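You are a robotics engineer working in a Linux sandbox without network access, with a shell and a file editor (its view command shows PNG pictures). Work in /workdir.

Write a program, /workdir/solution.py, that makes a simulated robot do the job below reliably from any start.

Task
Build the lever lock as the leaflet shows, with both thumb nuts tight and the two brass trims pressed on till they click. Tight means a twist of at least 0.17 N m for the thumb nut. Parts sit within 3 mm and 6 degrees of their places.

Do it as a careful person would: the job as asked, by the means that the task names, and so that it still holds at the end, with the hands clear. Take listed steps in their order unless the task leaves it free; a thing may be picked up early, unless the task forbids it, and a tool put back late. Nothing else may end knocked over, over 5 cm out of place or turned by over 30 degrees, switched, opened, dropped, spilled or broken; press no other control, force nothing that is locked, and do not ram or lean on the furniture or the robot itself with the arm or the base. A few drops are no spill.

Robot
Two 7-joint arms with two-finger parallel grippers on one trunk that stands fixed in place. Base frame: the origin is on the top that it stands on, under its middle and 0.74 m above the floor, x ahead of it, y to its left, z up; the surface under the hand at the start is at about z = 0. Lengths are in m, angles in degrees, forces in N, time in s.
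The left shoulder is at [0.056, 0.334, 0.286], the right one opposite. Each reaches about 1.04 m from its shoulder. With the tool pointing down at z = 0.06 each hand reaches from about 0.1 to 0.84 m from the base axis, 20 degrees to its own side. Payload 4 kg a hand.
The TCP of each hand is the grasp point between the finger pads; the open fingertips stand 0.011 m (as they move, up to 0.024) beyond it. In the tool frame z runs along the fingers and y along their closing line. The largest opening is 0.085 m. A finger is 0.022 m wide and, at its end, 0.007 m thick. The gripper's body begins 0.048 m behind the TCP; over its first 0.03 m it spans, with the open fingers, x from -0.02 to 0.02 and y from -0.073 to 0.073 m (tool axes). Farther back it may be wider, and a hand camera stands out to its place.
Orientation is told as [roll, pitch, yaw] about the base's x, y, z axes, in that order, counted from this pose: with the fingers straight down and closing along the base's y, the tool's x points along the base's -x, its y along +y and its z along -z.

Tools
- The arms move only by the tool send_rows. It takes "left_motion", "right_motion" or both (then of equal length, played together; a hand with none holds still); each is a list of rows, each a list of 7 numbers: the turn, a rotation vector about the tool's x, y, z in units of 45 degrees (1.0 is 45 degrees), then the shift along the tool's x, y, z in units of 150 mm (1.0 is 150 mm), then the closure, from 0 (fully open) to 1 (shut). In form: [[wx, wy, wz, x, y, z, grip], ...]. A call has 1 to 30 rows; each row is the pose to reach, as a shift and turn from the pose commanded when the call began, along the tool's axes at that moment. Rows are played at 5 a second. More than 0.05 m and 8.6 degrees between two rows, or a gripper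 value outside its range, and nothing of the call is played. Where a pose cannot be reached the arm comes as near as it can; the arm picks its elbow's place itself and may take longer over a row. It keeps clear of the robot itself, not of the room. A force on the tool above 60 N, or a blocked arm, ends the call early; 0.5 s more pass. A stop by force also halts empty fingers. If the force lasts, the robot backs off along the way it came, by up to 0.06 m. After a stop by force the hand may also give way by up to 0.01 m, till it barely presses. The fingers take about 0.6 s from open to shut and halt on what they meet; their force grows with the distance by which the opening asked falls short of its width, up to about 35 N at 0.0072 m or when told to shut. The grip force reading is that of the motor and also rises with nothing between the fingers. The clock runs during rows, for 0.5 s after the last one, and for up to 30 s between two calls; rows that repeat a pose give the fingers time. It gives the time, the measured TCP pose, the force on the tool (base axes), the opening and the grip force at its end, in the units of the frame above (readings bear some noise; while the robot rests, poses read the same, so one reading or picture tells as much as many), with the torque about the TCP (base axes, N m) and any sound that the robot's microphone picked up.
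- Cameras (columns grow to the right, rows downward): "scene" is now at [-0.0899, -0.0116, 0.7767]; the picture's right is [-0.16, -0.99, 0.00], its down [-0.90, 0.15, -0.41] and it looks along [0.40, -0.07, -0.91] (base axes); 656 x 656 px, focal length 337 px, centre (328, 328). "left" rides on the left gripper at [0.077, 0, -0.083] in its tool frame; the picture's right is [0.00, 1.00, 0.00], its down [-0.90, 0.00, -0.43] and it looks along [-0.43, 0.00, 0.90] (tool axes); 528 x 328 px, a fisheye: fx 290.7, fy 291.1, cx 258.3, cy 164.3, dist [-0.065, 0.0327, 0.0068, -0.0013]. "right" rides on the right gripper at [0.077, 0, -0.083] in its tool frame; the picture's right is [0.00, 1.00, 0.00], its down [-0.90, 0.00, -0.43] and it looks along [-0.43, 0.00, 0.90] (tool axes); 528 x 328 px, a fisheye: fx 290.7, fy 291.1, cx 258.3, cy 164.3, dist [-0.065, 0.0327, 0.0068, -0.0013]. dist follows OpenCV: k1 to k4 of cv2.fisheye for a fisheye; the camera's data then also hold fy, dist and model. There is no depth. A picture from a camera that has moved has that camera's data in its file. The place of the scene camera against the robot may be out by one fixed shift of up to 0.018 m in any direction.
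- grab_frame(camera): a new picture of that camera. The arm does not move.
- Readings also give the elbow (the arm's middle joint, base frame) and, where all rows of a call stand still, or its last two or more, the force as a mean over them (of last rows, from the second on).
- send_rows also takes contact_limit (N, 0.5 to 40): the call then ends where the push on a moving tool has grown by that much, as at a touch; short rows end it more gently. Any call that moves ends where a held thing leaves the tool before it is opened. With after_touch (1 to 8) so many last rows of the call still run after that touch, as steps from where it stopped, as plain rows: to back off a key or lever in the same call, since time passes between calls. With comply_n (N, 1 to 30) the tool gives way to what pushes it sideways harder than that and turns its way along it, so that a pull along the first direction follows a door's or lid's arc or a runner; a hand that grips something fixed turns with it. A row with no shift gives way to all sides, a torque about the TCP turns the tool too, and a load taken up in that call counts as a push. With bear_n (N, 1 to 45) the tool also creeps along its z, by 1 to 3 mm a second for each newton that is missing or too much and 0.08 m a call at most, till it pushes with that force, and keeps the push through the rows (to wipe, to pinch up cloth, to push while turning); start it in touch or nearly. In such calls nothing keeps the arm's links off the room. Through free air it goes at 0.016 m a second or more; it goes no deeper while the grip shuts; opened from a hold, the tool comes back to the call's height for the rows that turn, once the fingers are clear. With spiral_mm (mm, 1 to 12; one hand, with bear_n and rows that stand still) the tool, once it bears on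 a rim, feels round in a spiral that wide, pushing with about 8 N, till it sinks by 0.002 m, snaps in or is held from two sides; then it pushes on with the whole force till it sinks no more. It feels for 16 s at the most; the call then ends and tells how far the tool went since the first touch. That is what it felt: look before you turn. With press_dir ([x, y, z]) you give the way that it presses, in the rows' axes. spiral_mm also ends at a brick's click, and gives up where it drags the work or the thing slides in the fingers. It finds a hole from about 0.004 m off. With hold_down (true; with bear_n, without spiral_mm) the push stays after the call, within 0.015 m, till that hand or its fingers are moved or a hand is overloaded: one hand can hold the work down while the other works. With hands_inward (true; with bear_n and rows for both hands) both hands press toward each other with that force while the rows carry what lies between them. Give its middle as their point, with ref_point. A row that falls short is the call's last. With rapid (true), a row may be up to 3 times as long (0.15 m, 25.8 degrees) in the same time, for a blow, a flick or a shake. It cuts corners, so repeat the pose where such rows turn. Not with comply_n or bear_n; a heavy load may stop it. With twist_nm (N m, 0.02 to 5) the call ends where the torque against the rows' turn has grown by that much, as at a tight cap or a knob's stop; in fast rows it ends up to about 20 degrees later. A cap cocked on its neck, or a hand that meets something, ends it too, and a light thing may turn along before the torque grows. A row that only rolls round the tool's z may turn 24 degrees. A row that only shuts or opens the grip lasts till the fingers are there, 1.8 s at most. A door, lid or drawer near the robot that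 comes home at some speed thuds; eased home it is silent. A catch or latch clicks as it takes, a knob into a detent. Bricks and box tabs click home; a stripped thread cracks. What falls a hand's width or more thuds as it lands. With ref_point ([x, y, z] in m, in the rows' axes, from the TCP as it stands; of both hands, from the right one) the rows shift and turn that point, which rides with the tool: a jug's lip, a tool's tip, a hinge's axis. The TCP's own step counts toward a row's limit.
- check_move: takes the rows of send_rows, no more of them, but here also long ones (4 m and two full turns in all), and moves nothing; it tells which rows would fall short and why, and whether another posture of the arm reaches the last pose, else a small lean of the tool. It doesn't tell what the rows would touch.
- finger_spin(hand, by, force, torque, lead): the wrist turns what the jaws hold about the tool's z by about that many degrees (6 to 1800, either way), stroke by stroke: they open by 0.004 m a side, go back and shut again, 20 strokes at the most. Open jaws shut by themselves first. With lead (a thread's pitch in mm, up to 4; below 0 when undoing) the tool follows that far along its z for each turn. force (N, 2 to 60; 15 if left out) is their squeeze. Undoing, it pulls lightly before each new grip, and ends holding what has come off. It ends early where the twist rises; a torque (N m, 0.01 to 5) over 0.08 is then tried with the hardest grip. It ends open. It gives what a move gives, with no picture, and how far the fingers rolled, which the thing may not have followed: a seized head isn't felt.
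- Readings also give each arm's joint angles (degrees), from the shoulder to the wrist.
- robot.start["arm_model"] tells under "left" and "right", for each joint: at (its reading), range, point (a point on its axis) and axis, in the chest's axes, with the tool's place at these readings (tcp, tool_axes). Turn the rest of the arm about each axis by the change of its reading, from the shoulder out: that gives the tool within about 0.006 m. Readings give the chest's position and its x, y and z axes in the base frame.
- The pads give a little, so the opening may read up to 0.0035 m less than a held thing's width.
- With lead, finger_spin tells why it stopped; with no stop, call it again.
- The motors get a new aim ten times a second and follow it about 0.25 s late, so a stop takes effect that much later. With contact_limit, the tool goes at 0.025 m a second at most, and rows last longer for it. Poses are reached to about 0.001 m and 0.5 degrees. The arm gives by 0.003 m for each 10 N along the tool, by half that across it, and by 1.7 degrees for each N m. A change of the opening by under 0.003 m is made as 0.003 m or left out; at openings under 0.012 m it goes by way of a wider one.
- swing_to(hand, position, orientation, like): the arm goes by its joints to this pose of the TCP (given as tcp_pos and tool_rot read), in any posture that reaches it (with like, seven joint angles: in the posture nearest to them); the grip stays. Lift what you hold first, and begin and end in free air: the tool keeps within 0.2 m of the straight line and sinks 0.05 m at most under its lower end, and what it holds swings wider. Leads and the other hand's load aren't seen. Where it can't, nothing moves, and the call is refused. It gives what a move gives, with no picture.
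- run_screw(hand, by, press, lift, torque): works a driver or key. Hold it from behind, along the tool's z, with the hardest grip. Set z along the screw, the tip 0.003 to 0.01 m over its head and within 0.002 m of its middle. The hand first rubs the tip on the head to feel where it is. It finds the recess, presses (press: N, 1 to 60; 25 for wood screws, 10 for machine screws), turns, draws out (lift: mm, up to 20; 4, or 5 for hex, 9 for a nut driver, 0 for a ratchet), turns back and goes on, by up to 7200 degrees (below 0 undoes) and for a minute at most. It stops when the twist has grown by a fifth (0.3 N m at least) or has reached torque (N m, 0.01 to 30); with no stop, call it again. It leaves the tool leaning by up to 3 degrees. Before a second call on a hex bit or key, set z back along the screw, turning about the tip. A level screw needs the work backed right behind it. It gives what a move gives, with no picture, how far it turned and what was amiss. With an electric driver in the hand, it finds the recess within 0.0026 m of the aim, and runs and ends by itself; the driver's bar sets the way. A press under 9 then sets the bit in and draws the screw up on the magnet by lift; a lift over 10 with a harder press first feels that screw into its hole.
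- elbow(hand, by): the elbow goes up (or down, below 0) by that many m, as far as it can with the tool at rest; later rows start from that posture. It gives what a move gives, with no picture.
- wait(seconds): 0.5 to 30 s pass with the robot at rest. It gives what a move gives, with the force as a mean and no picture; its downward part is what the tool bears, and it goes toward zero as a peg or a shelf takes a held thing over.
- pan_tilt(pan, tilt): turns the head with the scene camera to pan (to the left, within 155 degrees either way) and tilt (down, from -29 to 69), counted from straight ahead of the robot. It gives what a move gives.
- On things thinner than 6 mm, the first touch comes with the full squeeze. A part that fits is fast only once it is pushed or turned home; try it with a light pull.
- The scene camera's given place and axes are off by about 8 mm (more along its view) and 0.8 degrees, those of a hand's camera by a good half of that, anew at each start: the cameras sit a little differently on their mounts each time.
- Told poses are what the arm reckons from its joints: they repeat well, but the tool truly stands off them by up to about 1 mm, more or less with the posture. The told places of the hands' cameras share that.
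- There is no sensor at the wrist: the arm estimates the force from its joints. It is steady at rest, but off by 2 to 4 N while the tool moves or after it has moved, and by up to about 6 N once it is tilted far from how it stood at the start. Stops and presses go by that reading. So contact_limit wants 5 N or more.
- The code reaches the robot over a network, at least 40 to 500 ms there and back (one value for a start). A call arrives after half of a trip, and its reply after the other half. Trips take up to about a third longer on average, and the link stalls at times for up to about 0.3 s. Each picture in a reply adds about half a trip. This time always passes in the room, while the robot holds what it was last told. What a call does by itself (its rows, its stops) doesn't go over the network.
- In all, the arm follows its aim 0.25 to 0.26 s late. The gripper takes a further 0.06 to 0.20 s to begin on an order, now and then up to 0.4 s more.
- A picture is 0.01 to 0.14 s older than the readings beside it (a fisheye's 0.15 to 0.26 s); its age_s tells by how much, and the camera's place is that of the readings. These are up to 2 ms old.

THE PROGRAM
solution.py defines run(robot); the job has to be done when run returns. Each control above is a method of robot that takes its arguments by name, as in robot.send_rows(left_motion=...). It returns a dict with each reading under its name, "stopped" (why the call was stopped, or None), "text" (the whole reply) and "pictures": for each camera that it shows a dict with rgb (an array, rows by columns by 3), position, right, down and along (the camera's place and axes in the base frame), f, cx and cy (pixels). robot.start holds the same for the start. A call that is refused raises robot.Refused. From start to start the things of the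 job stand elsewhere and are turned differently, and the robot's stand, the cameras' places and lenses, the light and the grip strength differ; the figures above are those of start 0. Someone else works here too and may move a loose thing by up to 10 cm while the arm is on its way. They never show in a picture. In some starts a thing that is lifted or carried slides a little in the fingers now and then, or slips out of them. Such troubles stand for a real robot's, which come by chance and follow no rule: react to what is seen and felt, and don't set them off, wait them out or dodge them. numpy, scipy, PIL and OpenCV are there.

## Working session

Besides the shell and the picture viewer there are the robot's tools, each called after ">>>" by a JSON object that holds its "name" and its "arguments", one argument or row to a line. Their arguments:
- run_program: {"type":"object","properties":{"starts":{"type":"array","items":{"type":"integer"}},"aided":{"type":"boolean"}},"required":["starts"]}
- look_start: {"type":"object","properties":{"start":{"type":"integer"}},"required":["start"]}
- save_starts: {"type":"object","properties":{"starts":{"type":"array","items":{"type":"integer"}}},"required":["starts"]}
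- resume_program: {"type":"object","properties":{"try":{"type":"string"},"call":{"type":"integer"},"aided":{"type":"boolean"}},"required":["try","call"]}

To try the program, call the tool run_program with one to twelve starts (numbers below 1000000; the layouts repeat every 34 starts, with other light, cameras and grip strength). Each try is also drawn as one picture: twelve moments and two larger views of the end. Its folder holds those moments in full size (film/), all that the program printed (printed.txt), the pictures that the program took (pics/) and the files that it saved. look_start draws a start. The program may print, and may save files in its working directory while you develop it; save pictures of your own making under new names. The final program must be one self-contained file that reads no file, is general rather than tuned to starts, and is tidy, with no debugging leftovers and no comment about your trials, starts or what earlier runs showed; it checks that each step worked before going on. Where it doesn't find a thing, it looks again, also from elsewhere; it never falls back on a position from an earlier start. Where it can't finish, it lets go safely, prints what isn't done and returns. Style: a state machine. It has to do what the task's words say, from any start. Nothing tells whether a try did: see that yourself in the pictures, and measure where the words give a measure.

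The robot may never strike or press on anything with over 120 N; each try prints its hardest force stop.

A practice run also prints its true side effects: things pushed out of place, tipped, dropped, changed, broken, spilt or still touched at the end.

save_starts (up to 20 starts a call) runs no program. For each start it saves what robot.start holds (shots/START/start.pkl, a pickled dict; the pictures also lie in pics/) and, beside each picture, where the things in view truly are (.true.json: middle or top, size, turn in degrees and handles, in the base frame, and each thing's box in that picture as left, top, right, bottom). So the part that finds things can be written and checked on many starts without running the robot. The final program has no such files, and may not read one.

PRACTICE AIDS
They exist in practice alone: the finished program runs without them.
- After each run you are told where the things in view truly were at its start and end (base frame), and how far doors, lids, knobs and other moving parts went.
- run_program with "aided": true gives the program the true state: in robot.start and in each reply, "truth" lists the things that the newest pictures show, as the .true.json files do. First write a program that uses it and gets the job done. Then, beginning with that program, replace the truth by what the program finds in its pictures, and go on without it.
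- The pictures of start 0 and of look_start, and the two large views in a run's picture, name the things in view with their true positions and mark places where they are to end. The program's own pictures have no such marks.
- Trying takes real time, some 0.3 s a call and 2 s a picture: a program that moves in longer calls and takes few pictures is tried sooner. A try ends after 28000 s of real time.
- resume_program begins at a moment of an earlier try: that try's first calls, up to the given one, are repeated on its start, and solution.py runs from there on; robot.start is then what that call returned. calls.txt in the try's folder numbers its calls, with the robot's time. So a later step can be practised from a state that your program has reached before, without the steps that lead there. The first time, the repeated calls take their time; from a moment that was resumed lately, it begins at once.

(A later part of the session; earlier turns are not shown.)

```bash
cd /workdir && ls && wc -l src/*
```

```text
build.sh
dev
l.sh
m.py
mont.py
pics
runs
shots
show.py
solution.py
src
src_v1
src_v2
src_v3
src_v4
src_v5
src_v6
src_v7
src_v8
start0
v
   298 src/10_geometry.py
   103 src/20_shapes.py
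   192 src/25_parts.py
   320 src/30_pictures.py
   494 src/40_finding.py
   299 src/50_limb.py
   237 src/60_arm.py
    63 src/65_views.py
   293 src/70_planning.py
   537 src/80_job.py
  2836 total
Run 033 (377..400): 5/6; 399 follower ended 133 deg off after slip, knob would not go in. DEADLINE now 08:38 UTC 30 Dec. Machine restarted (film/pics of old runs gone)
```

```bash
cd /workdir && cat src/70_planning.py
```

```text
# ----------------------------------------------------------------------------------------------
# Choosing how to hold a part so that it can be both taken and put in its place
# ----------------------------------------------------------------------------------------------

# Ways to hold a part, as arrays: the tool's poses in the part's axes, the part's widths and the costs.
Holds = collections.namedtuple("Holds", "tools widths costs")
Stand = collections.namedtuple("Stand", "cost tool opening pose")
Plan = collections.namedtuple("Plan", "cost part arm held width take put final")

LEANS = [0, *(sign * lean for lean in (5, 10, 15, 20, *range(28, 180, 8)) for sign in (1, -1))]
STEEPEST = 60.5
STROKE, POKE = 96, 13


def holds_from(rows):
    return Holds(*map(np.array, zip(*rows)))


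@functools.cache
def holds_of(kind, rescue=False):
    """All ways to hold the part; those that have less of it between the pads cost more."""
    rows = []
    for grip, side, lean in itertools.product([*kind.grips, *kind.rescue * rescue], (-90, 90)[:1 + kind.turns % 2], LEANS):
        closing = turn(y=90) if grip.yaw is None else turn(z=grip.yaw)
        tool = shift(*grip.point) @ closing @ tool_at((0, 0, 0), side, lean)
        acrosses = (0, 4, -4, 7.5, -7.5, 9, -9)[:7 if rescue else 5]
        for (rank, share), across in itertools.product(enumerate((1, 0.78, 0.57, 0.42, 0.25)), acrosses):
            if grip.depth * share > 2:
                rows.append((tool @ shift(across, 0, grip.depth * share - tip_depth(grip.width)), grip.width,
                             grip.cost + 0.6 * rank + abs(across) / 5 + 4 * (kind is KNOB and lean < -10)))
    return holds_from(rows)


def way_out(tool):
    """The steepest direction in which the pads slide off what they hold."""
    return unit(UP - tool[:3, 1] * tool[2, 1])


def backed(tool, distance):
    return shift(*way_out(tool) * distance) @ tool


def swung(start, end):
    """The shortest turn from one direction to another."""
    return turn(*unit(np.cross(start, end) + (1e-9, 0, 0)) * np.degrees(np.arccos(np.clip(start @ end, -1, 1))))


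def load_of(kind, held):
    """Balls round a part that is held in this pose of the tool's axes."""
    box = np.array(list(itertools.product(*np.linspace(kind.shape.points.min(0), kind.shape.points.max(0), 3).T)))
    return np.c_[apply(held, box), np.full(len(box), 4)]


@functools.cache
def outer_faces(kind):
    """The faces of the part's hull, each as its normal divided by its distance from the centre of mass."""
    planes = np.unique(ConvexHull(kind.shape.points - kind.shape.centre).equations.round(3), axis=0)
    return planes[:, :3] / -planes[:, 3:]


def tumbles(kind, tool, width, tried):
    """Ways to let go of a part that is held so: the directions in its axes that point down, the heights and the costs.

    What counts most is how near to a good rest the part will topple. Directions near the `tried` ones cost more."""
    good = np.array([-(rest @ twin)[2, :3] for rest in kind.rests[:None if kind in (KEY, KNOB) else 1] for twin in kind.twins])
    slants = [(turn(z=yaw) @ turn(y=slant))[:3, 2] for slant in (25, 42, 55) for yaw in range(0, 360, 45)]
    downs = np.r_[[good[np.argmax(good @ tool[:3, 2])]], np.array([UP, *slants]) @ tool[:3, :3].T]
    faces, landed = outer_faces(kind), downs[:, None] + 0.13 * np.r_[np.eye(3), -np.eye(3)]
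    for _ in range(6):
        landed = unit(faces[np.argmax(landed @ faces.T, -1)])
    part, hand = ((points @ downs.T).max(0) for points in (kind.shape.points, apply(tool, hand_corners(width + 10))))
    heights, upright = np.maximum(0, 0.8 + hand - part), downs @ tool[:3, 2]
    costs = 12 * np.arccos(np.clip((landed @ good.T).max(-1), -1, 1)).mean(1) + 2 * np.arccos(np.clip((downs @ good.T).max(1), -1, 1))
    costs += 4 * sum(downs @ old > 0.96 for old in tried)
    usable = (upright > 0.52) & (np.ptp(kind.shape.points @ downs.T, axis=0) < 100)
    return downs, heights, np.where(usable, costs + heights / 3 + 2 * (1 - upright), np.inf)


def strokes(nut, tool):
    """The poses between which the tool turns to run the nut down."""
    return [about(nut, share * STROKE) @ tool for share in (-0.5, 0, 0.5)]


class Site:
    """A pose at which a part is to be taken or put, among the things round it.

    At its `seat` in the lock a steep slant costs more, and a nut needs room for the hand's strokes.
    Only the holds with the indices `among` are thought of. In a tight spot the fingers may come down `askew`,
    opened wider, and turn the part by that angle as they shut. Their closing line may slope by the sine `roll`.
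    Tool poses near the `failed` ones cost more. The pads open by `play` more than the part's width as they pass it."""

    def __init__(self, room, kind, pose, things, holds, failed, seat=False, among=slice(None), askew=0, roll=0.6, play=1.5):
        self.room, self.kind, self.pose, self.holds, self.failed, self.seat = room, kind, pose, holds, failed, seat
        self.around, self.owns, self.play = Relief(apply(pose, kind.middle), things), {}, play
        self.wider, pose = round(26 * np.tan(np.radians(abs(askew)))), about(pose @ shift(*kind.middle), askew) @ pose
        self.poses, self.known, self.unreached = pose @ np.array(kind.twins), {}, set()
        slants = np.full((len(holds.costs), len(self.poses)), np.inf)
        if not askew or self.around.headroom(apply(pose, 0.8 * kind.shape.points + 0.2 * kind.middle)) > 0:
            slants[among] = self._slants(self.poses @ holds.tools[among, None], holds.widths[among, None] + self.wider, roll)
        self.costs = slants / 12 + (np.maximum(slants - 20, 0) / 6 if seat else 0) + np.sqrt(abs(askew)) / 2
        self.floors = self.costs.min(1)
        self.fingers = functools.cache(self._fingers)

    def _own_room(self, points, way=UP):
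        """How far the points could go on against this direction before one of them meets the part itself."""
        key = tuple(np.round(way * 30))
        if key not in self.owns:
            frame = shift(z=300) @ swung(way, UP) @ shift(*-apply(self.pose, self.kind.middle))
            self.owns[key] = frame, Relief(frame[:3, 3] * 0, [(self.kind.shape, frame @ self.pose)])
        frame, relief = self.owns[key]
        return relief.headroom(apply(frame, points))

    def _slants(self, tools, widths, roll):
        """How much each of these tool poses slants, the closing line's slope counted in; infinite where it is of no use."""
        slants, slopes = np.degrees(np.arccos(np.clip(-tools[..., 2, 2], -1, 1))), np.abs(tools[..., 2, 1])
        usable = (slants <= STEEPEST) & (slopes < roll)
        for width in np.unique(widths):
            some = usable & (widths == width)
            near, clear = (hand_corners(width + play) @ tools[some][:, :3, :3].transpose(0, 2, 1) + tools[some][:, None, :3, 3]
                           for play in (1.5, self.play))
            usable[some] = (self.around.headroom(near) > 0) & ((self._own_room(clear) > 0) | (slopes[some] > 0.03))
        return np.where(usable, slants + 20 * slopes, np.inf)

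    def _fingers(self, hold, twin):
        """The cost of the cramped room that the fingers have here, and how far to open them; None if they have none."""
        tool, width = self.poses[twin] @ self.holds.tools[hold], self.holds.widths[hold] + self.wider
        way = way_out(tool)
        if self._own_room(apply(tool, hand_points(width + self.play)), way) < 0:
            return None
        for cost, spare, margin in ((0, 10, 3), (0.3, 6, 2.5), (0.8, 4.5, 1.5), (1.6, 4, 0.5), (3, 3, 0), (6, 1, 0)):
            points = apply(tool, hand_points(width - self.wider, width + spare))
            swept = points + np.arange(0, 61 if way[2] < 0.999 else 1, 10)[:, None, None] * way
            if self.around.headroom(swept, margin).min() > 0.4 and self._own_room(points[-2 * len(FINGER_BODY.points):], way) > 0:
                if self.room.clearance(points[::7]) > margin:
                    cost += sum(3 for old in self.failed if np.all(apart(old, tool) < (8, 12)))
                    return cost, max(width + max(spare, 3), 12.5)
        return None

    def reached(self, arm, stand):
        """Whether the arm can come down to this stand."""
        tool = stand.tool
        attitude = arm.side, *np.round(tool[:3, :3] * 20).ravel()
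        if attitude not in self.unreached:
            turns = strokes(stand.pose, tool) if self.seat and self.kind is NUT else []
            way = [backed(tool, 45), tool] if abs(tool[2, 1]) > 0.05 else [tool]
            if self.room.stance(arm.limb, [raised(way[0], load_of(self.kind, inverse(tool) @ stand.pose)), *way, *turns]):
                return True
        self.unreached.add(attitude)
        return False

    def stand(self, arm, hold):
        """The best way for this arm to stand here with the hold of this index; None if there is none."""
        if (arm.side, hold) not in self.known:
            options = []
            for twin in np.flatnonzero(np.isfinite(self.costs[hold])):
                tool = self.poses[twin] @ self.holds.tools[hold]
                bend = arm.limb.bend(tool)
                room = self.fingers(hold, twin) if 22 < bend < 146 else None
                if room:
                    roll = abs(arm.limb.sketch(tool)[6])
                    ease = max(0, 45 - bend) / 15 + max(0, bend - 135) / 10 + roll / 400 + max(0, roll - 150) / 8
                    ease += np.interp(length(tool[:2, 3] - arm.limb.shoulder[:2] * (1, -1)), (80, 140, 280), (12, 1.4, 0))
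                    options.append(Stand(room[0] + ease + self.costs[hold, twin], tool, room[1], self.poses[twin]))
            options.sort(key=lambda option: option.cost)
            self.known[arm.side, hold] = next((option for option in options if self.reached(arm, option)), None)
        return self.known[arm.side, hold]

    def handy(self, arms):
        """Indices of the holds that can be used here, as far as the tool's attitude tells."""
        holds, found = np.argsort(self.holds.costs + self.floors)[:np.isfinite(self.floors).sum()], set()
        attitudes = list(map(tuple, np.round(self.holds.tools[holds, :3, :3], 2).reshape(-1, 9)))
        for hold, attitude in zip(holds, attitudes):
            if attitude not in found and any(self.stand(arm, hold) for arm in arms):
                found.add(attitude)
        return holds[[attitude in found for attitude in attitudes]]


def best_plan(arms, part, here, there, limit=np.inf):
    """The cheapest way under the limit for one arm to bring the part from one site to the other, or None."""
    best, holds = None, here.holds
    floors = holds.costs + here.floors + there.floors
    for hold in np.argsort(floors):
        if floors[hold] >= limit:
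            break
        for arm in arms:
            put = there.stand(arm, hold)
            take = put and here.stand(arm, hold)
            if take and holds.costs[hold] + take.cost + put.cost < limit:
                limit = holds.costs[hold] + take.cost + put.cost
                best = Plan(limit, part, arm, inverse(holds.tools[hold]), holds.widths[hold], take, put, there.seat)
    return best


class Planner:
    def __init__(self, bench):
        self.bench, self.failed, self.tumbled = bench, [], []

    def site(self, part, pose, holds=None, **options):
        return Site(self.bench.room, part.kind, pose, self.bench.things(part), holds or holds_of(part.kind), self.failed, **options)

    def free_spots(self, part):
        """Places on the bench where the part can be set down, those with most room and nearest the case first."""
        spots = apply(self.bench.case, grid(range(-400, 341, 30), range(-280, 181, 30), 0))
        things = [apply(self.bench.case, CASE.points[::5]), *(other.points for other in self.bench.loose if other is not part)]
        room = self.bench.room
        gaps = np.min([cdist(spots[:, :2], np.concatenate(things)[:, :2]).min(1), room.workplace(spots),
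                       room.robot(spots + 100 * UP) - 40], 0) - part.kind.radius
        covered = np.any([Delaunay(points[:, :2]).find_simplex(spots[:, :2]) >= 0 for points in things], 0)
        costs = length(spots - self.bench.case[:3, 3]) - 5 * np.minimum(gaps, 50)
        return spaced((spots[index] for index in np.argsort(costs) if gaps[index] > 12 and not covered[index]), 80)

    def stops(self, part, spot):
        """The poses in which the part can rest at this spot."""
        return [planar(*spot, yaw) @ rest for rest in part.kind.rests
                for yaw in range(0, 360 // (part.kind.turns if abs(rest[2, 2]) > 0.99 else 1), 45)]

    def plan(self, arms, parts, goal):
        """How to bring one of the parts to the goal, or else to a stop on the way; None if there is no way."""
        first = parts[0]
        if first.strayed and first.kind not in (KEY, KNOB) and first.kind.tilt(first.pose) > 12:
            return self.rescue(arms, first)
        there = self.site(first, goal, seat=True)
        best = self._cheapest(arms, [(part, self.site(part, part.pose)) for part in parts], there)
        if not best or best.take.opening < best.width + 3.5:
            skews = [(part, self.site(part, part.pose, askew=askew)) for askew in (12, -12, 24, -24, 36, -36)
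                     for part in parts if part.kind.turns < ROUND or 10 < tilt_of(part.pose) < 170]
            best = self._cheapest(arms, skews, there, best)
        return best or self.rescue(arms, first)

    def _cheapest(self, arms, heres, there, best=None):
        for part, here in heres:
            best = best_plan(arms, part, here, there, best.cost if best else np.inf) or best
        if best and (best.cost < 10 or len(heres) > 2):
            return best
        puts, limit = there.handy(arms), best.cost - 3 if best else np.inf
        for part, here in heres:
            takes = here.handy(arms)
            for count, spot in enumerate(self.free_spots(part)[:24] if len(takes) and len(puts) else []):
                if best and count > 2 - len(heres):
                    break
                for stop in self.stops(part, spot):
                    second = best_plan(arms, part, self.site(part, stop, among=puts), there, limit)
                    first = second and best_plan(arms, part, here, self.site(part, stop, among=takes), limit - second.cost)
                    if first:
                        best, limit = first, first.cost + second.cost - 1
        return best

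    def stand(self, plan, pose, **options):
        """The stand for the plan's arm and hold with the part in this pose; None if there is none."""
        holds = holds_from([(inverse(plan.held), plan.width, 0)])
        return self.site(plan.part, pose, holds, play=4, **options).stand(plan.arm, 0)

    def rescue(self, arms, part):
        """How to take a part that lies badly and to let it go at a free spot, as near to upright as can be; or None."""
        holds, best, tried = holds_of(part.kind, rescue=True), None, set()
        ends = functools.cache(lambda hold: tumbles(part.kind, holds.tools[hold], holds.widths[hold], self.tumbled)[2].min())
        for askew in (0, 15, -15, 30, -30):
            here = self.site(part, part.pose, holds, askew=askew)
            floors = {hold: holds.costs[hold] + here.floors[hold] + ends(hold) for hold in np.flatnonzero(np.isfinite(here.floors))}
            for hold, arm in itertools.product(sorted(floors, key=floors.get), arms):
                limit, attitude = best.cost if best else np.inf, (arm.side, *np.round(holds.tools[hold, :3, :3], 2).ravel())
                if floors[hold] >= limit or len(tried) > (8 if best else 40):
                    break
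                take = attitude not in tried and here.stand(arm, hold)
                if take and holds.costs[hold] + take.cost + ends(hold) < limit:
                    tried.add(attitude)
                    best = self.way_down(Plan(holds.costs[hold] + take.cost, part, arm, inverse(holds.tools[hold]),
                                              holds.widths[hold], take, None, False), limit) or best
        return best

    def way_down(self, plan, limit=np.inf):
        """The plan changed so that it lets the held part go on the bench; None if that cannot be done under the limit."""
        kind, spots = plan.part.kind, self.free_spots(plan.part)[:6]
        for down, height, cost in sorted(zip(*tumbles(kind, inverse(plan.held), plan.width, self.tumbled)), key=lambda way: way[2]):
            for spot in spots if plan.cost + cost < limit else []:
                poses = (planar(*spot[:2], height, yaw) @ kind.resting(swung(down, -UP)) for yaw in range(0, 360, 45))
                if stands := [stand for pose in poses if (stand := self.stand(plan, pose, roll=0.85))]:
                    return plan._replace(cost=plan.cost + cost, put=min(stands, key=lambda stand: stand.cost), final=False)
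        return None

    def pokes(self, arms, part):
        """Arms and tool poses that have both fingertips on a fitted part, beside its hole; the best first."""
        top = *part.kind.middle[:2], part.kind.shape.high[2] + 1
        holds = holds_from([(tool_at(top, yaw, lean) @ shift(-11 * np.sign(lean), 0, -tip_depth(POKE)), POKE, 0)
                            for yaw in range(0, 360 // part.kind.turns, 30) for lean in LEANS[:11]])
        site = self.site(part, part.pose, holds)
        options = [(stand.cost + rank - tilt_of(stand.tool) / 4, arm, stand.tool) for rank, arm in enumerate(arms)
                   for hold in range(len(holds.costs)) if (stand := site.stand(arm, hold))]
        if not options:
            raise NoWay("no hand gets there to press")
        return [option[1:] for option in sorted(options, key=lambda option: option[0])]
```

```bash
cd /workdir && cat src/80_job.py
```

```text
# ----------------------------------------------------------------------------------------------
# The job: a state machine in which each state is a method that gives the next one
# ----------------------------------------------------------------------------------------------

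class Job:
    # How far round the place where a part was lost each search goes, and from what height.
    SEARCHES = (130, 190), (200, 160), (np.inf, 240), (90, 130), (np.inf, 170), (np.inf, 200)

    def __init__(self, robot):
        self.cell = Cell(robot)
        self.lookout = Lookout(self.cell)
        self.bench = self.planner = self.plan = self.part = self.lost = self.goal = self.held = None
        self.entry, self.gauged, self.placed, self.pressed = 0.0, 0.0, False, False
        self.tries, self.poked, self.flaws = collections.Counter(), [], []

    def run(self, state):
        while state:
            try:
                state = state()
            except (Trouble, ArithmeticError, LookupError, RuntimeError, ValueError, cv2.error) as trouble:
                print(f"{self.kind.name}: {trouble}")
                state = self.note_slip if isinstance(trouble, Slipped) else self.recover
            except Stuck as reason:
                print(f"{self.kind.name}: {reason}")
                state = self.pass_over if self.placed else self.give_up

    @property
    def arm(self):
        return self.plan.arm

    @property
    def step(self):
        return STEPS[min(len(self.bench.fitted), len(STEPS) - 1) if self.bench else 0]

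    @property
    def kind(self):
        return self.step[0]

    def seat(self, case):
        """The pose in which the next part is let go."""
        return case @ shift(z=self.kind.drop) @ self.step[1]

    def count(self, what, limit):
        self.tries[what] += 1
        if self.tries[what] > limit:
            raise Stuck(f"too many tries to {what}")
        return self.tries[what]

    # Looking round

    def find_case(self):
        turn_of_head = (None, 0, 40, -40)[self.count("find the case", 4) - 1]
        reply = self.cell.reading
        if turn_of_head is not None:
            self.cell.call("pan_tilt", pan=turn_of_head, tilt=60)
            reply = self.cell.call("grab_frame", camera="scene")
        limbs = [arm.limb for arm in self.cell.arms]
        for _, guess in case_guesses(Picture(reply["pictures"]["scene"], "scene"))[:3]:
            self.cell.room = Room(level(guess), limbs)
            picture, _ = self.lookout.look(apply(level(guess), grid((-90, 0, 90), (-80, 0, 80), 30)), 160, sight=300)
            case, worth = see_case(picture, level(guess), 30)
            note("case", case[:3, 3], yaw_of(case), worth)
            if worth > 0.45:
                self.cell.room = Room(level(case), limbs)
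                self.bench = Bench(level(case), self.cell.room)
                self.planner = Planner(self.bench)
                self.bench.observe(picture)
                return self.survey
        return self.find_case

    def scan(self, spots, height, kinds):
        """Looks at the spots until all parts of these kinds have been seen for sure."""
        while len(spots) > 2 and set(kinds) & set(self.bench.missing()):
            try:
                picture, shown = self.lookout.look(spots, height, sight=1.9 * height)
            except NoWay:
                return
            self.bench.observe(picture)
            note("scan", len(spots), shown.sum(), [kind.name for kind in self.bench.missing()])
            if not shown.any():
                return
            spots = spots[~shown]

    def survey(self):
        self.scan(self.bench.spots(), 240, self.bench.wanted)
        return self.choose

    def seek(self):
        """Looks for the next part round the place where it was lost and all over the bench, in turn."""
        attempt = self.count("find it", len(self.SEARCHES))
        spots, (radius, height) = self.bench.spots(), self.SEARCHES[attempt - 1]
        if attempt > 1:
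            self.bench.strayed = self.kind
        if self.lost is not None:
            self.scan(spots[length((spots - self.lost)[:, :2]) < radius], height, [self.kind])
        elif radius == np.inf:
            self.scan(spots, height, [self.kind])
        return self.seek if len(self.bench.of_kind(self.kind)) < self.bench.wanted.count(self.kind) else self.choose

    def lose(self, point):
        self.lost, self.tries["find it"] = point, 0

    def doubt(self, pose):
        """Notes that the part may lie anyhow near this pose."""
        self.bench.replace(self.part, Part(self.kind, pose, Bench.DOUBTFUL + 0.01, strayed=True))
        self.bench.strayed = self.kind
        self.lose(apply(pose, self.kind.middle))
        return self.choose

    def miss(self, pictures):
        """Forgets the part, which is not where it was thought to be, and looks for it elsewhere in these pictures."""
        self.bench.refute(self.part)
        for picture in pictures:
            self.bench.observe(picture)
        return self.seek

    def examine(self):
        """Looks from two sides at a part that has strayed, to learn how it lies."""
        self.count("make out how it lies", 36)
        part, (kind, place), pictures = self.part, self.step, []
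        spots = np.r_[part.points[::len(part.points) // 24 + 1], part.middle + grid((-25, 0, 25), (-25, 0, 25), 5)]
        with contextlib.suppress(NoWay):
            for _ in range(2):
                eyes = [picture.eye for picture in pictures]
                pictures.append(self.lookout.look(spots, 130, eyes, 290, self.bench.things(part))[0])
        if not pictures:
            return self.miss(pictures)
        near = length((part.middle - apply(self.bench.case @ place, kind.middle))[:2]) < 30
        if kind not in FELT and near and self.settle(self.bench.sits(pictures, kind, place)):
            return self.accept
        found = self.bench.identify(pictures, part)
        note("examined", found.worth, found.middle, found.middle - part.middle, kind.tilt(found.pose), self.astray(found))
        for picture in pictures: show(picture, [(kind.shape, found.pose)])
        if found.worth < (0.54 if kind is FOLLOWER else 0.45):
            return self.miss(pictures)
        found.worth, found.views = max(found.worth, Bench.SURE + 0.01), pictures
        self.bench.replace(part, found)
        self.part, self.lost = found, found.middle
        if kind not in FELT and np.all(self.astray(found) < (2.2, 4.5)) and self.settle(place):
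            return self.accept
        self.placed &= np.all(self.astray(found) < (6, 15))
        self.bench.observe(pictures[-1], found)
        return self.choose

    def astray(self, part):
        """By what distance and angle the part is off its place in the lock."""
        place, middle = self.bench.case @ self.step[1], shift(*part.kind.middle)
        return min((apart(part.pose @ twin @ middle, place @ middle) for twin in part.kind.twins), key=lambda off: off[1])

    # Taking a part

    def choose(self):
        if len(self.bench.fitted) == len(STEPS):
            return self.finish
        parts = self.bench.of_kind(self.kind)
        parts = [part for part in parts if part.strayed][:1] or parts
        if not parts:
            return self.seek
        self.part = parts[0]
        if self.part.strayed and not self.part.views:
            return self.examine
        willing = [arm for arm in self.cell.arms if self.tries[arm.side] <= self.tries[self.cell.other(arm).side] + 1]
        goal = self.seat(self.bench.case)
        plan = self.planner.plan(willing, parts, goal) or (len(willing) < 2 and self.planner.plan(self.cell.arms, parts, goal))
        if not plan:
            self.count("find a way to take it", 3)
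            return self.doubt(self.part.pose)
        self.plan, self.part = plan, plan.part
        note("plan", self.kind.name, self.arm.side, plan.cost, plan.final, 180 - tilt_of(plan.take.tool), 180 - tilt_of(plan.put.tool), plan.take.cost, plan.put.cost, plan.width, self.kind.tilt(plan.put.pose))
        return self.approach

    def hover(self, tool, distance, least):
        """The pose this far back from the given one, raised till the fingers can open, and how far they can: `least` or more."""
        pose = backed(tool, distance)
        headroom = Relief(pose[:3, 3], self.bench.things()).headroom(apply(pose, hand_points(WIDE, 50, 15)), 6)
        pose = shift(z=max(0, 6 - headroom)) @ pose
        clear = (opening for opening in (WIDE, 65, 45) if self.cell.room.clearance(apply(pose, hand_points(opening))) > 5)
        return pose, max(least, next(clear, least))

    def approach(self):
        """Goes over the part and looks whether it still lies as it did."""
        self.count("get at it", 28)
        arm, part, take = self.arm, self.part, self.plan.take
        hover, opening = self.hover(take.tool, 45, take.opening)
        if opening < arm.asked_opening:
            arm.open(opening)
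        self.cell.travel(arm, [raised(hover), hover, take.tool])
        arm.move(hover, opening, step=25, rest=1)
        picture, known = arm.look(), len(part.views) > 1 or part.strayed
        if self.bench.share_shown(picture, part) < 0.35:
            note("hidden", self.bench.share_shown(picture, part))
            return self.grasp if part.views else self.doubt(part.pose)
        now = self.bench.confirm(picture, part) if known else self.bench.measure(picture, part)
        note("close look", now.worth, (inverse(part.pose) @ now.pose)[:3, 3], rotation_vector(inverse(part.pose) @ now.pose), len(part.views))
        if part.strayed: show(picture, [(part.kind.shape, now.pose)])
        if now.worth < 0.27:
            self.lose(part.middle)
            return self.miss([picture])
        if known:
            self.plan = self.plan._replace(take=take._replace(tool=now.pose @ inverse(part.pose) @ take.tool))
            part.pose = now.pose
            return self.grasp
        if now.worth < 0.46:
            return self.doubt(now.pose)
        part.pose, part.worth, part.eye, part.views = now.pose, max(now.worth, Bench.SURE + 0.01), now.eye, now.views
        self.bench.observe(picture, part)
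        again = self.planner.stand(self.plan, part.pose)
        if again and again.cost < take.cost + 1 and np.all(apart(again.tool, take.tool) < (15, 25)):
            self.plan = self.plan._replace(take=again)
            return self.grasp
        state = self.choose()
        if state == self.approach and self.part is part and self.arm is arm:
            if np.all(apart(self.plan.take.tool, take.tool) < (15, 25)):
                return self.grasp
        return state

    def grasp(self):
        arm, take, width = self.arm, self.plan.take, self.plan.width
        arm.move(self.hover(take.tool, 30, take.opening)[0], take.opening, step=15, rest=2)
        fingers = apply(take.tool, hand_points(take.opening))
        depth = -Relief(take.tool[:3, 3], self.bench.things()).headroom(fingers, 12)
        arm.move(backed(take.tool, min(max(depth, 0) + 8, length((arm.aim - take.tool)[:3, 3]))), step=6)
        arm.feel(take.tool, step=2)
        off = (inverse(arm.tool) @ take.tool)[:3, 3]
        note("down", off, take.opening, arm.opening)
        blocked = arm.tool[2, 3] - take.tool[2, 3] > 2.5 or length(off) > 4
        if blocked or not arm.close_on(width):
            note("closed", arm.opening, width)
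            if arm.opening < 2:
                self.bench.refute(self.part)
            arm.open(take.opening)
            self.doubt(self.part.pose)
            raise Trouble("the fingers met something beside it" if blocked else "the fingers did not close on it")
        note("closed", arm.opening, width, arm.read("ft_force"))
        self.plan = self.plan._replace(held=shift(off[0], 0, off[2]) @ self.plan.held)
        arm.load, arm.gripped, self.placed = load_of(self.kind, self.plan.held), arm.opening, False
        closed = arm.aim
        if self.kind in FELT and self.plan.final and self.astray(self.part)[0] < 9:
            if self.kind is KEY:
                return self.release
            if arm.move(shift(z=10) @ closed, step=2, contact_limit=12):
                arm.move(closed)
                self.goal = level(closed @ self.plan.held, self.seat(self.bench.case)[2, 3])
                return self.screw
        arm.move(shift(z=20) @ closed, step=5)
        return self.gauge if self.kind is KNOB and self.plan.final else self.carry

    def gauge(self):
        """Measures how the knob's square spindle is turned, over the bench against several backgrounds."""
        arm, held, base = self.arm, self.plan.held, shift(z=20) @ self.plan.take.tool
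        points, things = np.r_[apply(held, KNOB.shape.points), hand_points(self.plan.width)], self.bench.things(self.part)
        base = shift(z=max(0, 10 - Relief(base[:3, 3], things).headroom(apply(base, points), 45))) @ base
        if length((base - arm.aim)[:2, 3]) > 10:
            self.cell.bring(arm, [base], points, things)
        self.tries["gauge"] += 1
        self.gauged, pictures = arm.opening, []
        for z, yaw in (0, 0), (15, 0), (15, 30), (15, -30), (40, -60), (40, 0), (40, 60):
            tool = about(base, yaw) @ shift(z=z) @ base
            if not yaw or self.cell.passes(arm, tool):
                arm.move(tool, step=15)
                if self.rolled():
                    return self.gauge
                pictures.append(arm.look())
        heads = [inverse(picture.tool) @ fit([picture], KNOB_HEAD, picture.tool @ held, [1, 1, 1, 0.5, 0.5, 0]) for picture in pictures]
        held = held @ turn(z=see_spindle(pictures, np.median(heads, 0)))
        note("gauge", yaw_of(inverse(self.plan.held) @ held), np.array([see_spindle(pictures[k::2], np.median(heads, 0)) for k in (0, 1)]))
        self.plan = self.plan._replace(held=held)
        put = self.planner.stand(self.plan, self.seat(self.bench.case), seat=True)
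        if not put:
            return self.set_down
        self.plan = self.plan._replace(put=put)
        return self.carry

    def rolled(self):
        """Whether the knob's faceted head has rolled between the pads since it was gauged, as their opening tells."""
        return self.kind is KNOB and abs(self.arm.opening - self.gauged) > 0.25 and self.tries["gauge"] < 5

    # Putting it in its place

    def carry(self):
        arm, put = self.arm, self.plan.put
        points = np.r_[apply(put.pose, self.kind.shape.points), apply(put.tool, hand_points(self.plan.width))]
        self.entry = max(4, -Relief(put.pose[:3, 3], self.bench.things(self.part)).headroom(points, 3))
        self.goal, self.held = put.pose, self.plan.held
        above = shift(z=self.entry + 6) @ put.pose @ inverse(self.plan.held)
        turns = strokes(put.pose, put.tool) if self.plan.final and self.kind is NUT else []
        self.cell.bring(arm, [above, put.tool, *turns], apply(inverse(put.tool), points), self.bench.things(self.part))
        arm.move(above, step=6)
        self.tries["insert"] = 0
        return self.align if self.plan.final else self.insert

    def align(self):
        """Measures the case and the held part in one picture, so that the camera's own errors cancel."""
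        if self.rolled():
            return self.gauge
        arm, plan = self.arm, self.plan
        picture = arm.look()
        held = see_held(picture, self.kind, self.held, 0.05 if self.tries["insert"] else 0.25)
        case, borne_out = see_case(picture, self.bench.case, 0, [(self.kind.shape, arm.tool @ held)], self.bench.assembly())
        grip = shift(z=tip_depth(arm.opening) - 5); change = inverse(grip) @ held @ inverse(self.held) @ grip
        note("align", borne_out, (inverse(self.bench.case) @ case)[:3, 3], "held", change[:3, 3], rotation_vector(change))
        show(picture, [(self.bench.assembly(), case), (self.kind.shape, arm.tool @ held)])
        if borne_out < 0.25 or np.any(apart(case, self.bench.case) > (4, 2)):
            case = self.bench.case
        self.plan = plan._replace(held=held)
        if np.any(apart(inverse(held), inverse(self.held)) > (2.5, 4)):
            self.held = held
            self.count("follow its slides", 8)
            put = self.planner.stand(self.plan, self.seat(self.bench.case), seat=True)
            note("slid", put and put.cost)
            if not put:
                return self.set_down
            self.plan = self.plan._replace(put=put)
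            arm.load = load_of(self.kind, held)
            if np.any(apart(put.tool, plan.put.tool) > (15, 20)):
                return self.carry
        twin = inverse(self.seat(self.bench.case)) @ self.plan.put.pose
        self.goal = level(self.seat(case), self.seat(case)[2, 3]) @ twin
        return self.insert

    def insert(self):
        """Lowers the part by feel. Where it does not go in, it is measured anew, and then tried a little to each side."""
        arm, failures = self.arm, self.tries["insert"]
        aside = ((0, 0), (0, 0), (1.2, 0), (-1.2, 0), (0, 1), (0, -1), (2.4, 0), (-2.4, 0), (3.6, 0), (-3.6, 0))
        self.goal = shift(*apply(turn(z=yaw_of(arm.aim @ DOWN)), [*aside[failures], 0])) @ self.goal
        target = self.goal @ inverse(self.plan.held)
        berth = self.kind.berth * self.plan.final * self.bench.case[:3, 0]
        above = shift(*berth + (self.entry + 2) * UP) @ target
        arm.move(above, step=4)
        self.cell.sounds.discard("snap")
        if not berth.any() or arm.feel(shift(z=2) @ target):
            arm.feel(shift(z=-2) @ target)
        note("insert", (inverse(self.bench.case) @ arm.tool - inverse(self.bench.case) @ target)[:3, 3], arm.read("ft_force"))
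        if not self.plan.final:
            return self.release
        gap = arm.tool[2, 3] - target[2, 3]
        if gap > self.kind.slack:
            self.tries["insert"] += 1
            arm.move(shift(z=4) @ above, step=4)
            if self.tries["insert"] == (4 if self.kind is COVER else len(aside)):
                raise Trouble("it does not go into its place")
            if arm.opening > arm.gripped + 0.3 and self.kind is not KNOB:
                raise Trouble("it has tipped between the pads")
            return self.gauge if self.kind is KNOB and self.tries["insert"] == 4 and self.tries["gauge"] < 3 else self.align
        if self.kind is NUT and gap < 3:
            arm.move(shift(z=4) @ above, step=4)
            self.plan = self.plan._replace(held=self.plan.held @ NUT.turned(x=180))
            raise Trouble("it slides down its stud, so it is upside down")
        return {NUT: self.screw, KNOB: self.centre}.get(self.kind, self.release)

    def screw(self):
        """Runs the nut down in strokes round its stud, until the fingers slip on it under a firm twist."""
        arm, seated = self.arm, self.goal @ inverse(self.plan.held)
        height, half = arm.tool[2, 3] - seated[2, 3], STROKE / 2

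        def sweep(start, end, z):
            return [about(self.goal, yaw) @ shift(z=z) @ seated for yaw in np.linspace(start, end, 13)]

        arm.play(sweep(0, -half, height - 1.5))
        arm.load, arm.gripped = NO_LOAD, None
        idle, firm = [0.0], 0
        while firm < 3 and height > -3:
            back, onward = sweep(-half, half, max(height, 0)), sweep(half, -half, max(height, 0) - 0.3)
            arm.play([arm.aim, *back, back[-1], *onward], [self.plan.put.opening] * 14 + [0] * 14)
            if not arm.holds(self.plan.width):
                break
            height -= STROKE / 360 * PITCH
            firm += arm.twist - np.median(idle) > TIGHT and height < 3
            idle += [arm.twist] * bool(height > 3)
            note("~stroke", height, arm.twist, yaw_of(arm.tool @ inverse(arm.aim)), arm.read("wrist_torque")[2], arm.read("ft_force"), arm.opening)
        if firm < 3:
            arm.open(self.plan.put.opening)
            self.doubt(shift(z=max(height, 0)) @ self.goal)
            raise Trouble("it did not run down tight")
        note("tight", height)
        return self.release

    def centre(self):
        """Turns the knob gently to the end of its play and from there to the middle, setting the follower straight on the way."""
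        arm, seated, twists = self.arm, self.arm.aim, []
        hand, around = hand_points(self.plan.width), Relief(self.goal[:3, 3], self.bench.things(self.part))

        def turned(share):
            return about(self.goal, share * KNOB_PLAY) @ seated

        def free(tool):
            return self.cell.passes(arm, tool) and around.headroom(apply(tool, hand)) > 0

        way = next((way for way in (1, -1) if all(free(turned(way * share)) for share in (-1, 1, 2))), None)
        note("centre", way)
        if way is None:
            return self.release
        for share in np.linspace(0, 2, 19):
            arm.play([turned(way * share)] * 2)
            twists.append(way * arm.twist)
            note("~centre", way * share * KNOB_PLAY, arm.twist, arm.opening)
            if len(twists) > 3 and np.median(twists[:-2]) - max(twists[-2:]) > 0.2:
                break
        end = yaw_of(arm.tool @ inverse(seated)) / KNOB_PLAY
        note("centred", (end - way) * KNOB_PLAY)
        for back in 1.5, 1:
            arm.move(turned(end - way * back), rest=1)
        return self.release

    def release(self):
        arm, part, put = self.arm, self.part, self.plan.put
        arm.play([arm.tool if self.kind.drop else arm.aim])
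        arm.open(put.opening)
        self.placed, self.pressed = self.plan.final, self.kind in TRIMS and "snap" in self.cell.sounds
        part.pose, part.eye, part.views = put.pose, put.pose[:3, 3] + 300 * UP, []
        if not self.plan.final and self.kind.tilt(put.pose) > 12:
            self.planner.tumbled.append(-put.pose[2, :3])
            arm.move(shift(*15 * way_out(arm.aim)[:2]) @ arm.aim, step=3)
        hover, opening = self.hover(arm.aim, 45, put.opening)
        arm.move(backed(arm.aim, 15), step=4)
        arm.move(hover, step=12)
        if self.plan.final:
            part.pose = shift(z=-self.kind.drop) @ put.pose
            arm.open(opening)
            return self.inspect
        self.count("take it anew", 14)
        return self.doubt(put.pose) if part.strayed else self.choose

    def inspect(self):
        """Looks whether the part sits in its place. A nut that came tight, a trim that clicked and a key that went down do."""
        kind, place = self.step
        if self.settle(place if kind in FELT or self.pressed else self.bench.sits([self.arm.look()], kind, place)):
            return self.accept
        self.count("get it to sit right", 4)
        return self.doubt(self.part.pose)

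    def settle(self, place):
        """Notes where in the case the part sits; tells whether it does."""
        self.goal = place
        return place is not None

    def accept(self):
        self.part.pose = self.bench.case @ self.goal
        return self.press if self.kind in TRIMS and not self.pressed else self.note_done

    def press(self):
        """Pushes the trim with the fingertips, harder and harder, until it clicks."""
        pokes = self.planner.pokes([self.arm, self.cell.other(self.arm)], Part(self.kind, shift(z=-0.5) @ self.bench.case @ self.goal))
        arm, tool = next((poke for poke in pokes if all(apart(poke[1], old)[1] > 55 for old in self.poked[-3:])), pokes[0])
        above = shift(z=12) @ tool
        self.cell.travel(arm, [raised(above), tool])
        arm.move(above, POKE, step=15, rest=1)
        arm.feel(shift(z=-4) @ tool)
        self.cell.sounds.discard("snap")
        self.poked.append(tool)
        touch = arm.aim
        while "snap" not in self.cell.sounds and length(arm.read("ft_force")) < 53 and touch[2, 3] - arm.aim[2, 3] < 32:
            note("~push", touch[2, 3] - arm.aim[2, 3], arm.read("ft_force"), (arm.tool - tool)[:3, 3], arm.opening)
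            if arm.move(shift(z=-3 if length(arm.read("ft_force")) < 44 else -1.2) @ arm.aim, step=1, rest=1):
                break
        note("press", self.cell.sounds, arm.read("ft_force"), (arm.tool - tool)[:3, 3], 180 - tilt_of(tool))
        arm.move(above, step=5)
        arm.rise()
        if "snap" not in self.cell.sounds:
            if len(self.poked) < 8:
                return self.press
            self.flaws.append(f"the {self.kind.name} did not click")
        return self.note_done

    def note_done(self):
        self.bench.fitted.append((self.kind, self.goal))
        self.bench.replace(self.part)
        self.bench.strayed, self.lost, self.placed, self.pressed = None, None, False, False
        self.bench.add([])
        for notes in self.tries, self.poked, self.planner.failed, self.planner.tumbled:
            notes.clear()
        return self.choose

    # Troubles, and the end

    def note_slip(self):
        pose = self.arm.tool @ self.plan.held
        fall = Relief(pose[:3, 3], self.bench.things(self.part)).headroom(apply(pose, self.kind.shape.points))
        self.doubt(shift(z=-max(fall, 0)) @ pose)
        self.count("hold it", 8)
        self.back_off()
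        return self.choose

    def back_off(self):
        self.arm.move(backed(self.arm.tool, 20), step=5)
        self.arm.rise()

    def recover(self):
        self.count("get over troubles", 10)
        if self.plan is None:
            return self.choose if self.bench else self.find_case
        self.tries[self.arm.side] += 1
        self.planner.failed.append((self.plan.put if self.arm.gripped else self.plan.take).tool)
        if self.arm.gripped:
            return self.set_down
        self.back_off()
        if self.tries["get over troubles"] > 1:
            self.cell.stand_back(self.bench.case[:3, 3] + 200 * UP)
        return self.choose

    def set_down(self):
        plan = self.planner.way_down(self.plan)
        if not plan:
            raise Stuck("there is no place to set it down")
        self.plan, self.part.strayed = plan, True
        return self.carry

    def pass_over(self):
        """Goes on after a part that was felt to go down into its place, and that no picture shows to be off it."""
        self.flaws.append(f"the {self.kind.name} may not sit right")
        self.goal = self.step[1]
        return self.note_done

    def give_up(self):
        for arm in self.cell.arms:
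            with contextlib.suppress(Trouble):
                if arm.gripped:
                    arm.feel(shift(z=-arm.aim[2, 3]) @ arm.aim, step=3)
                    arm.open(arm.opening + 6)
            with contextlib.suppress(Trouble):
                arm.rise()
        left = STEPS[len(self.bench.fitted):] if self.bench else STEPS
        print("Not done:", ", ".join(kind.name for kind, _ in left))

    def finish(self):
        for arm in self.cell.arms:
            arm.rise()
        if "pop" in self.cell.sounds:
            self.flaws.append("a trim was heard to come off")
        print("Not done: " + ", ".join(self.flaws) if self.flaws else "The lock is built.")


def run(robot):
    job = Job(robot)
    job.run(job.find_case)
```

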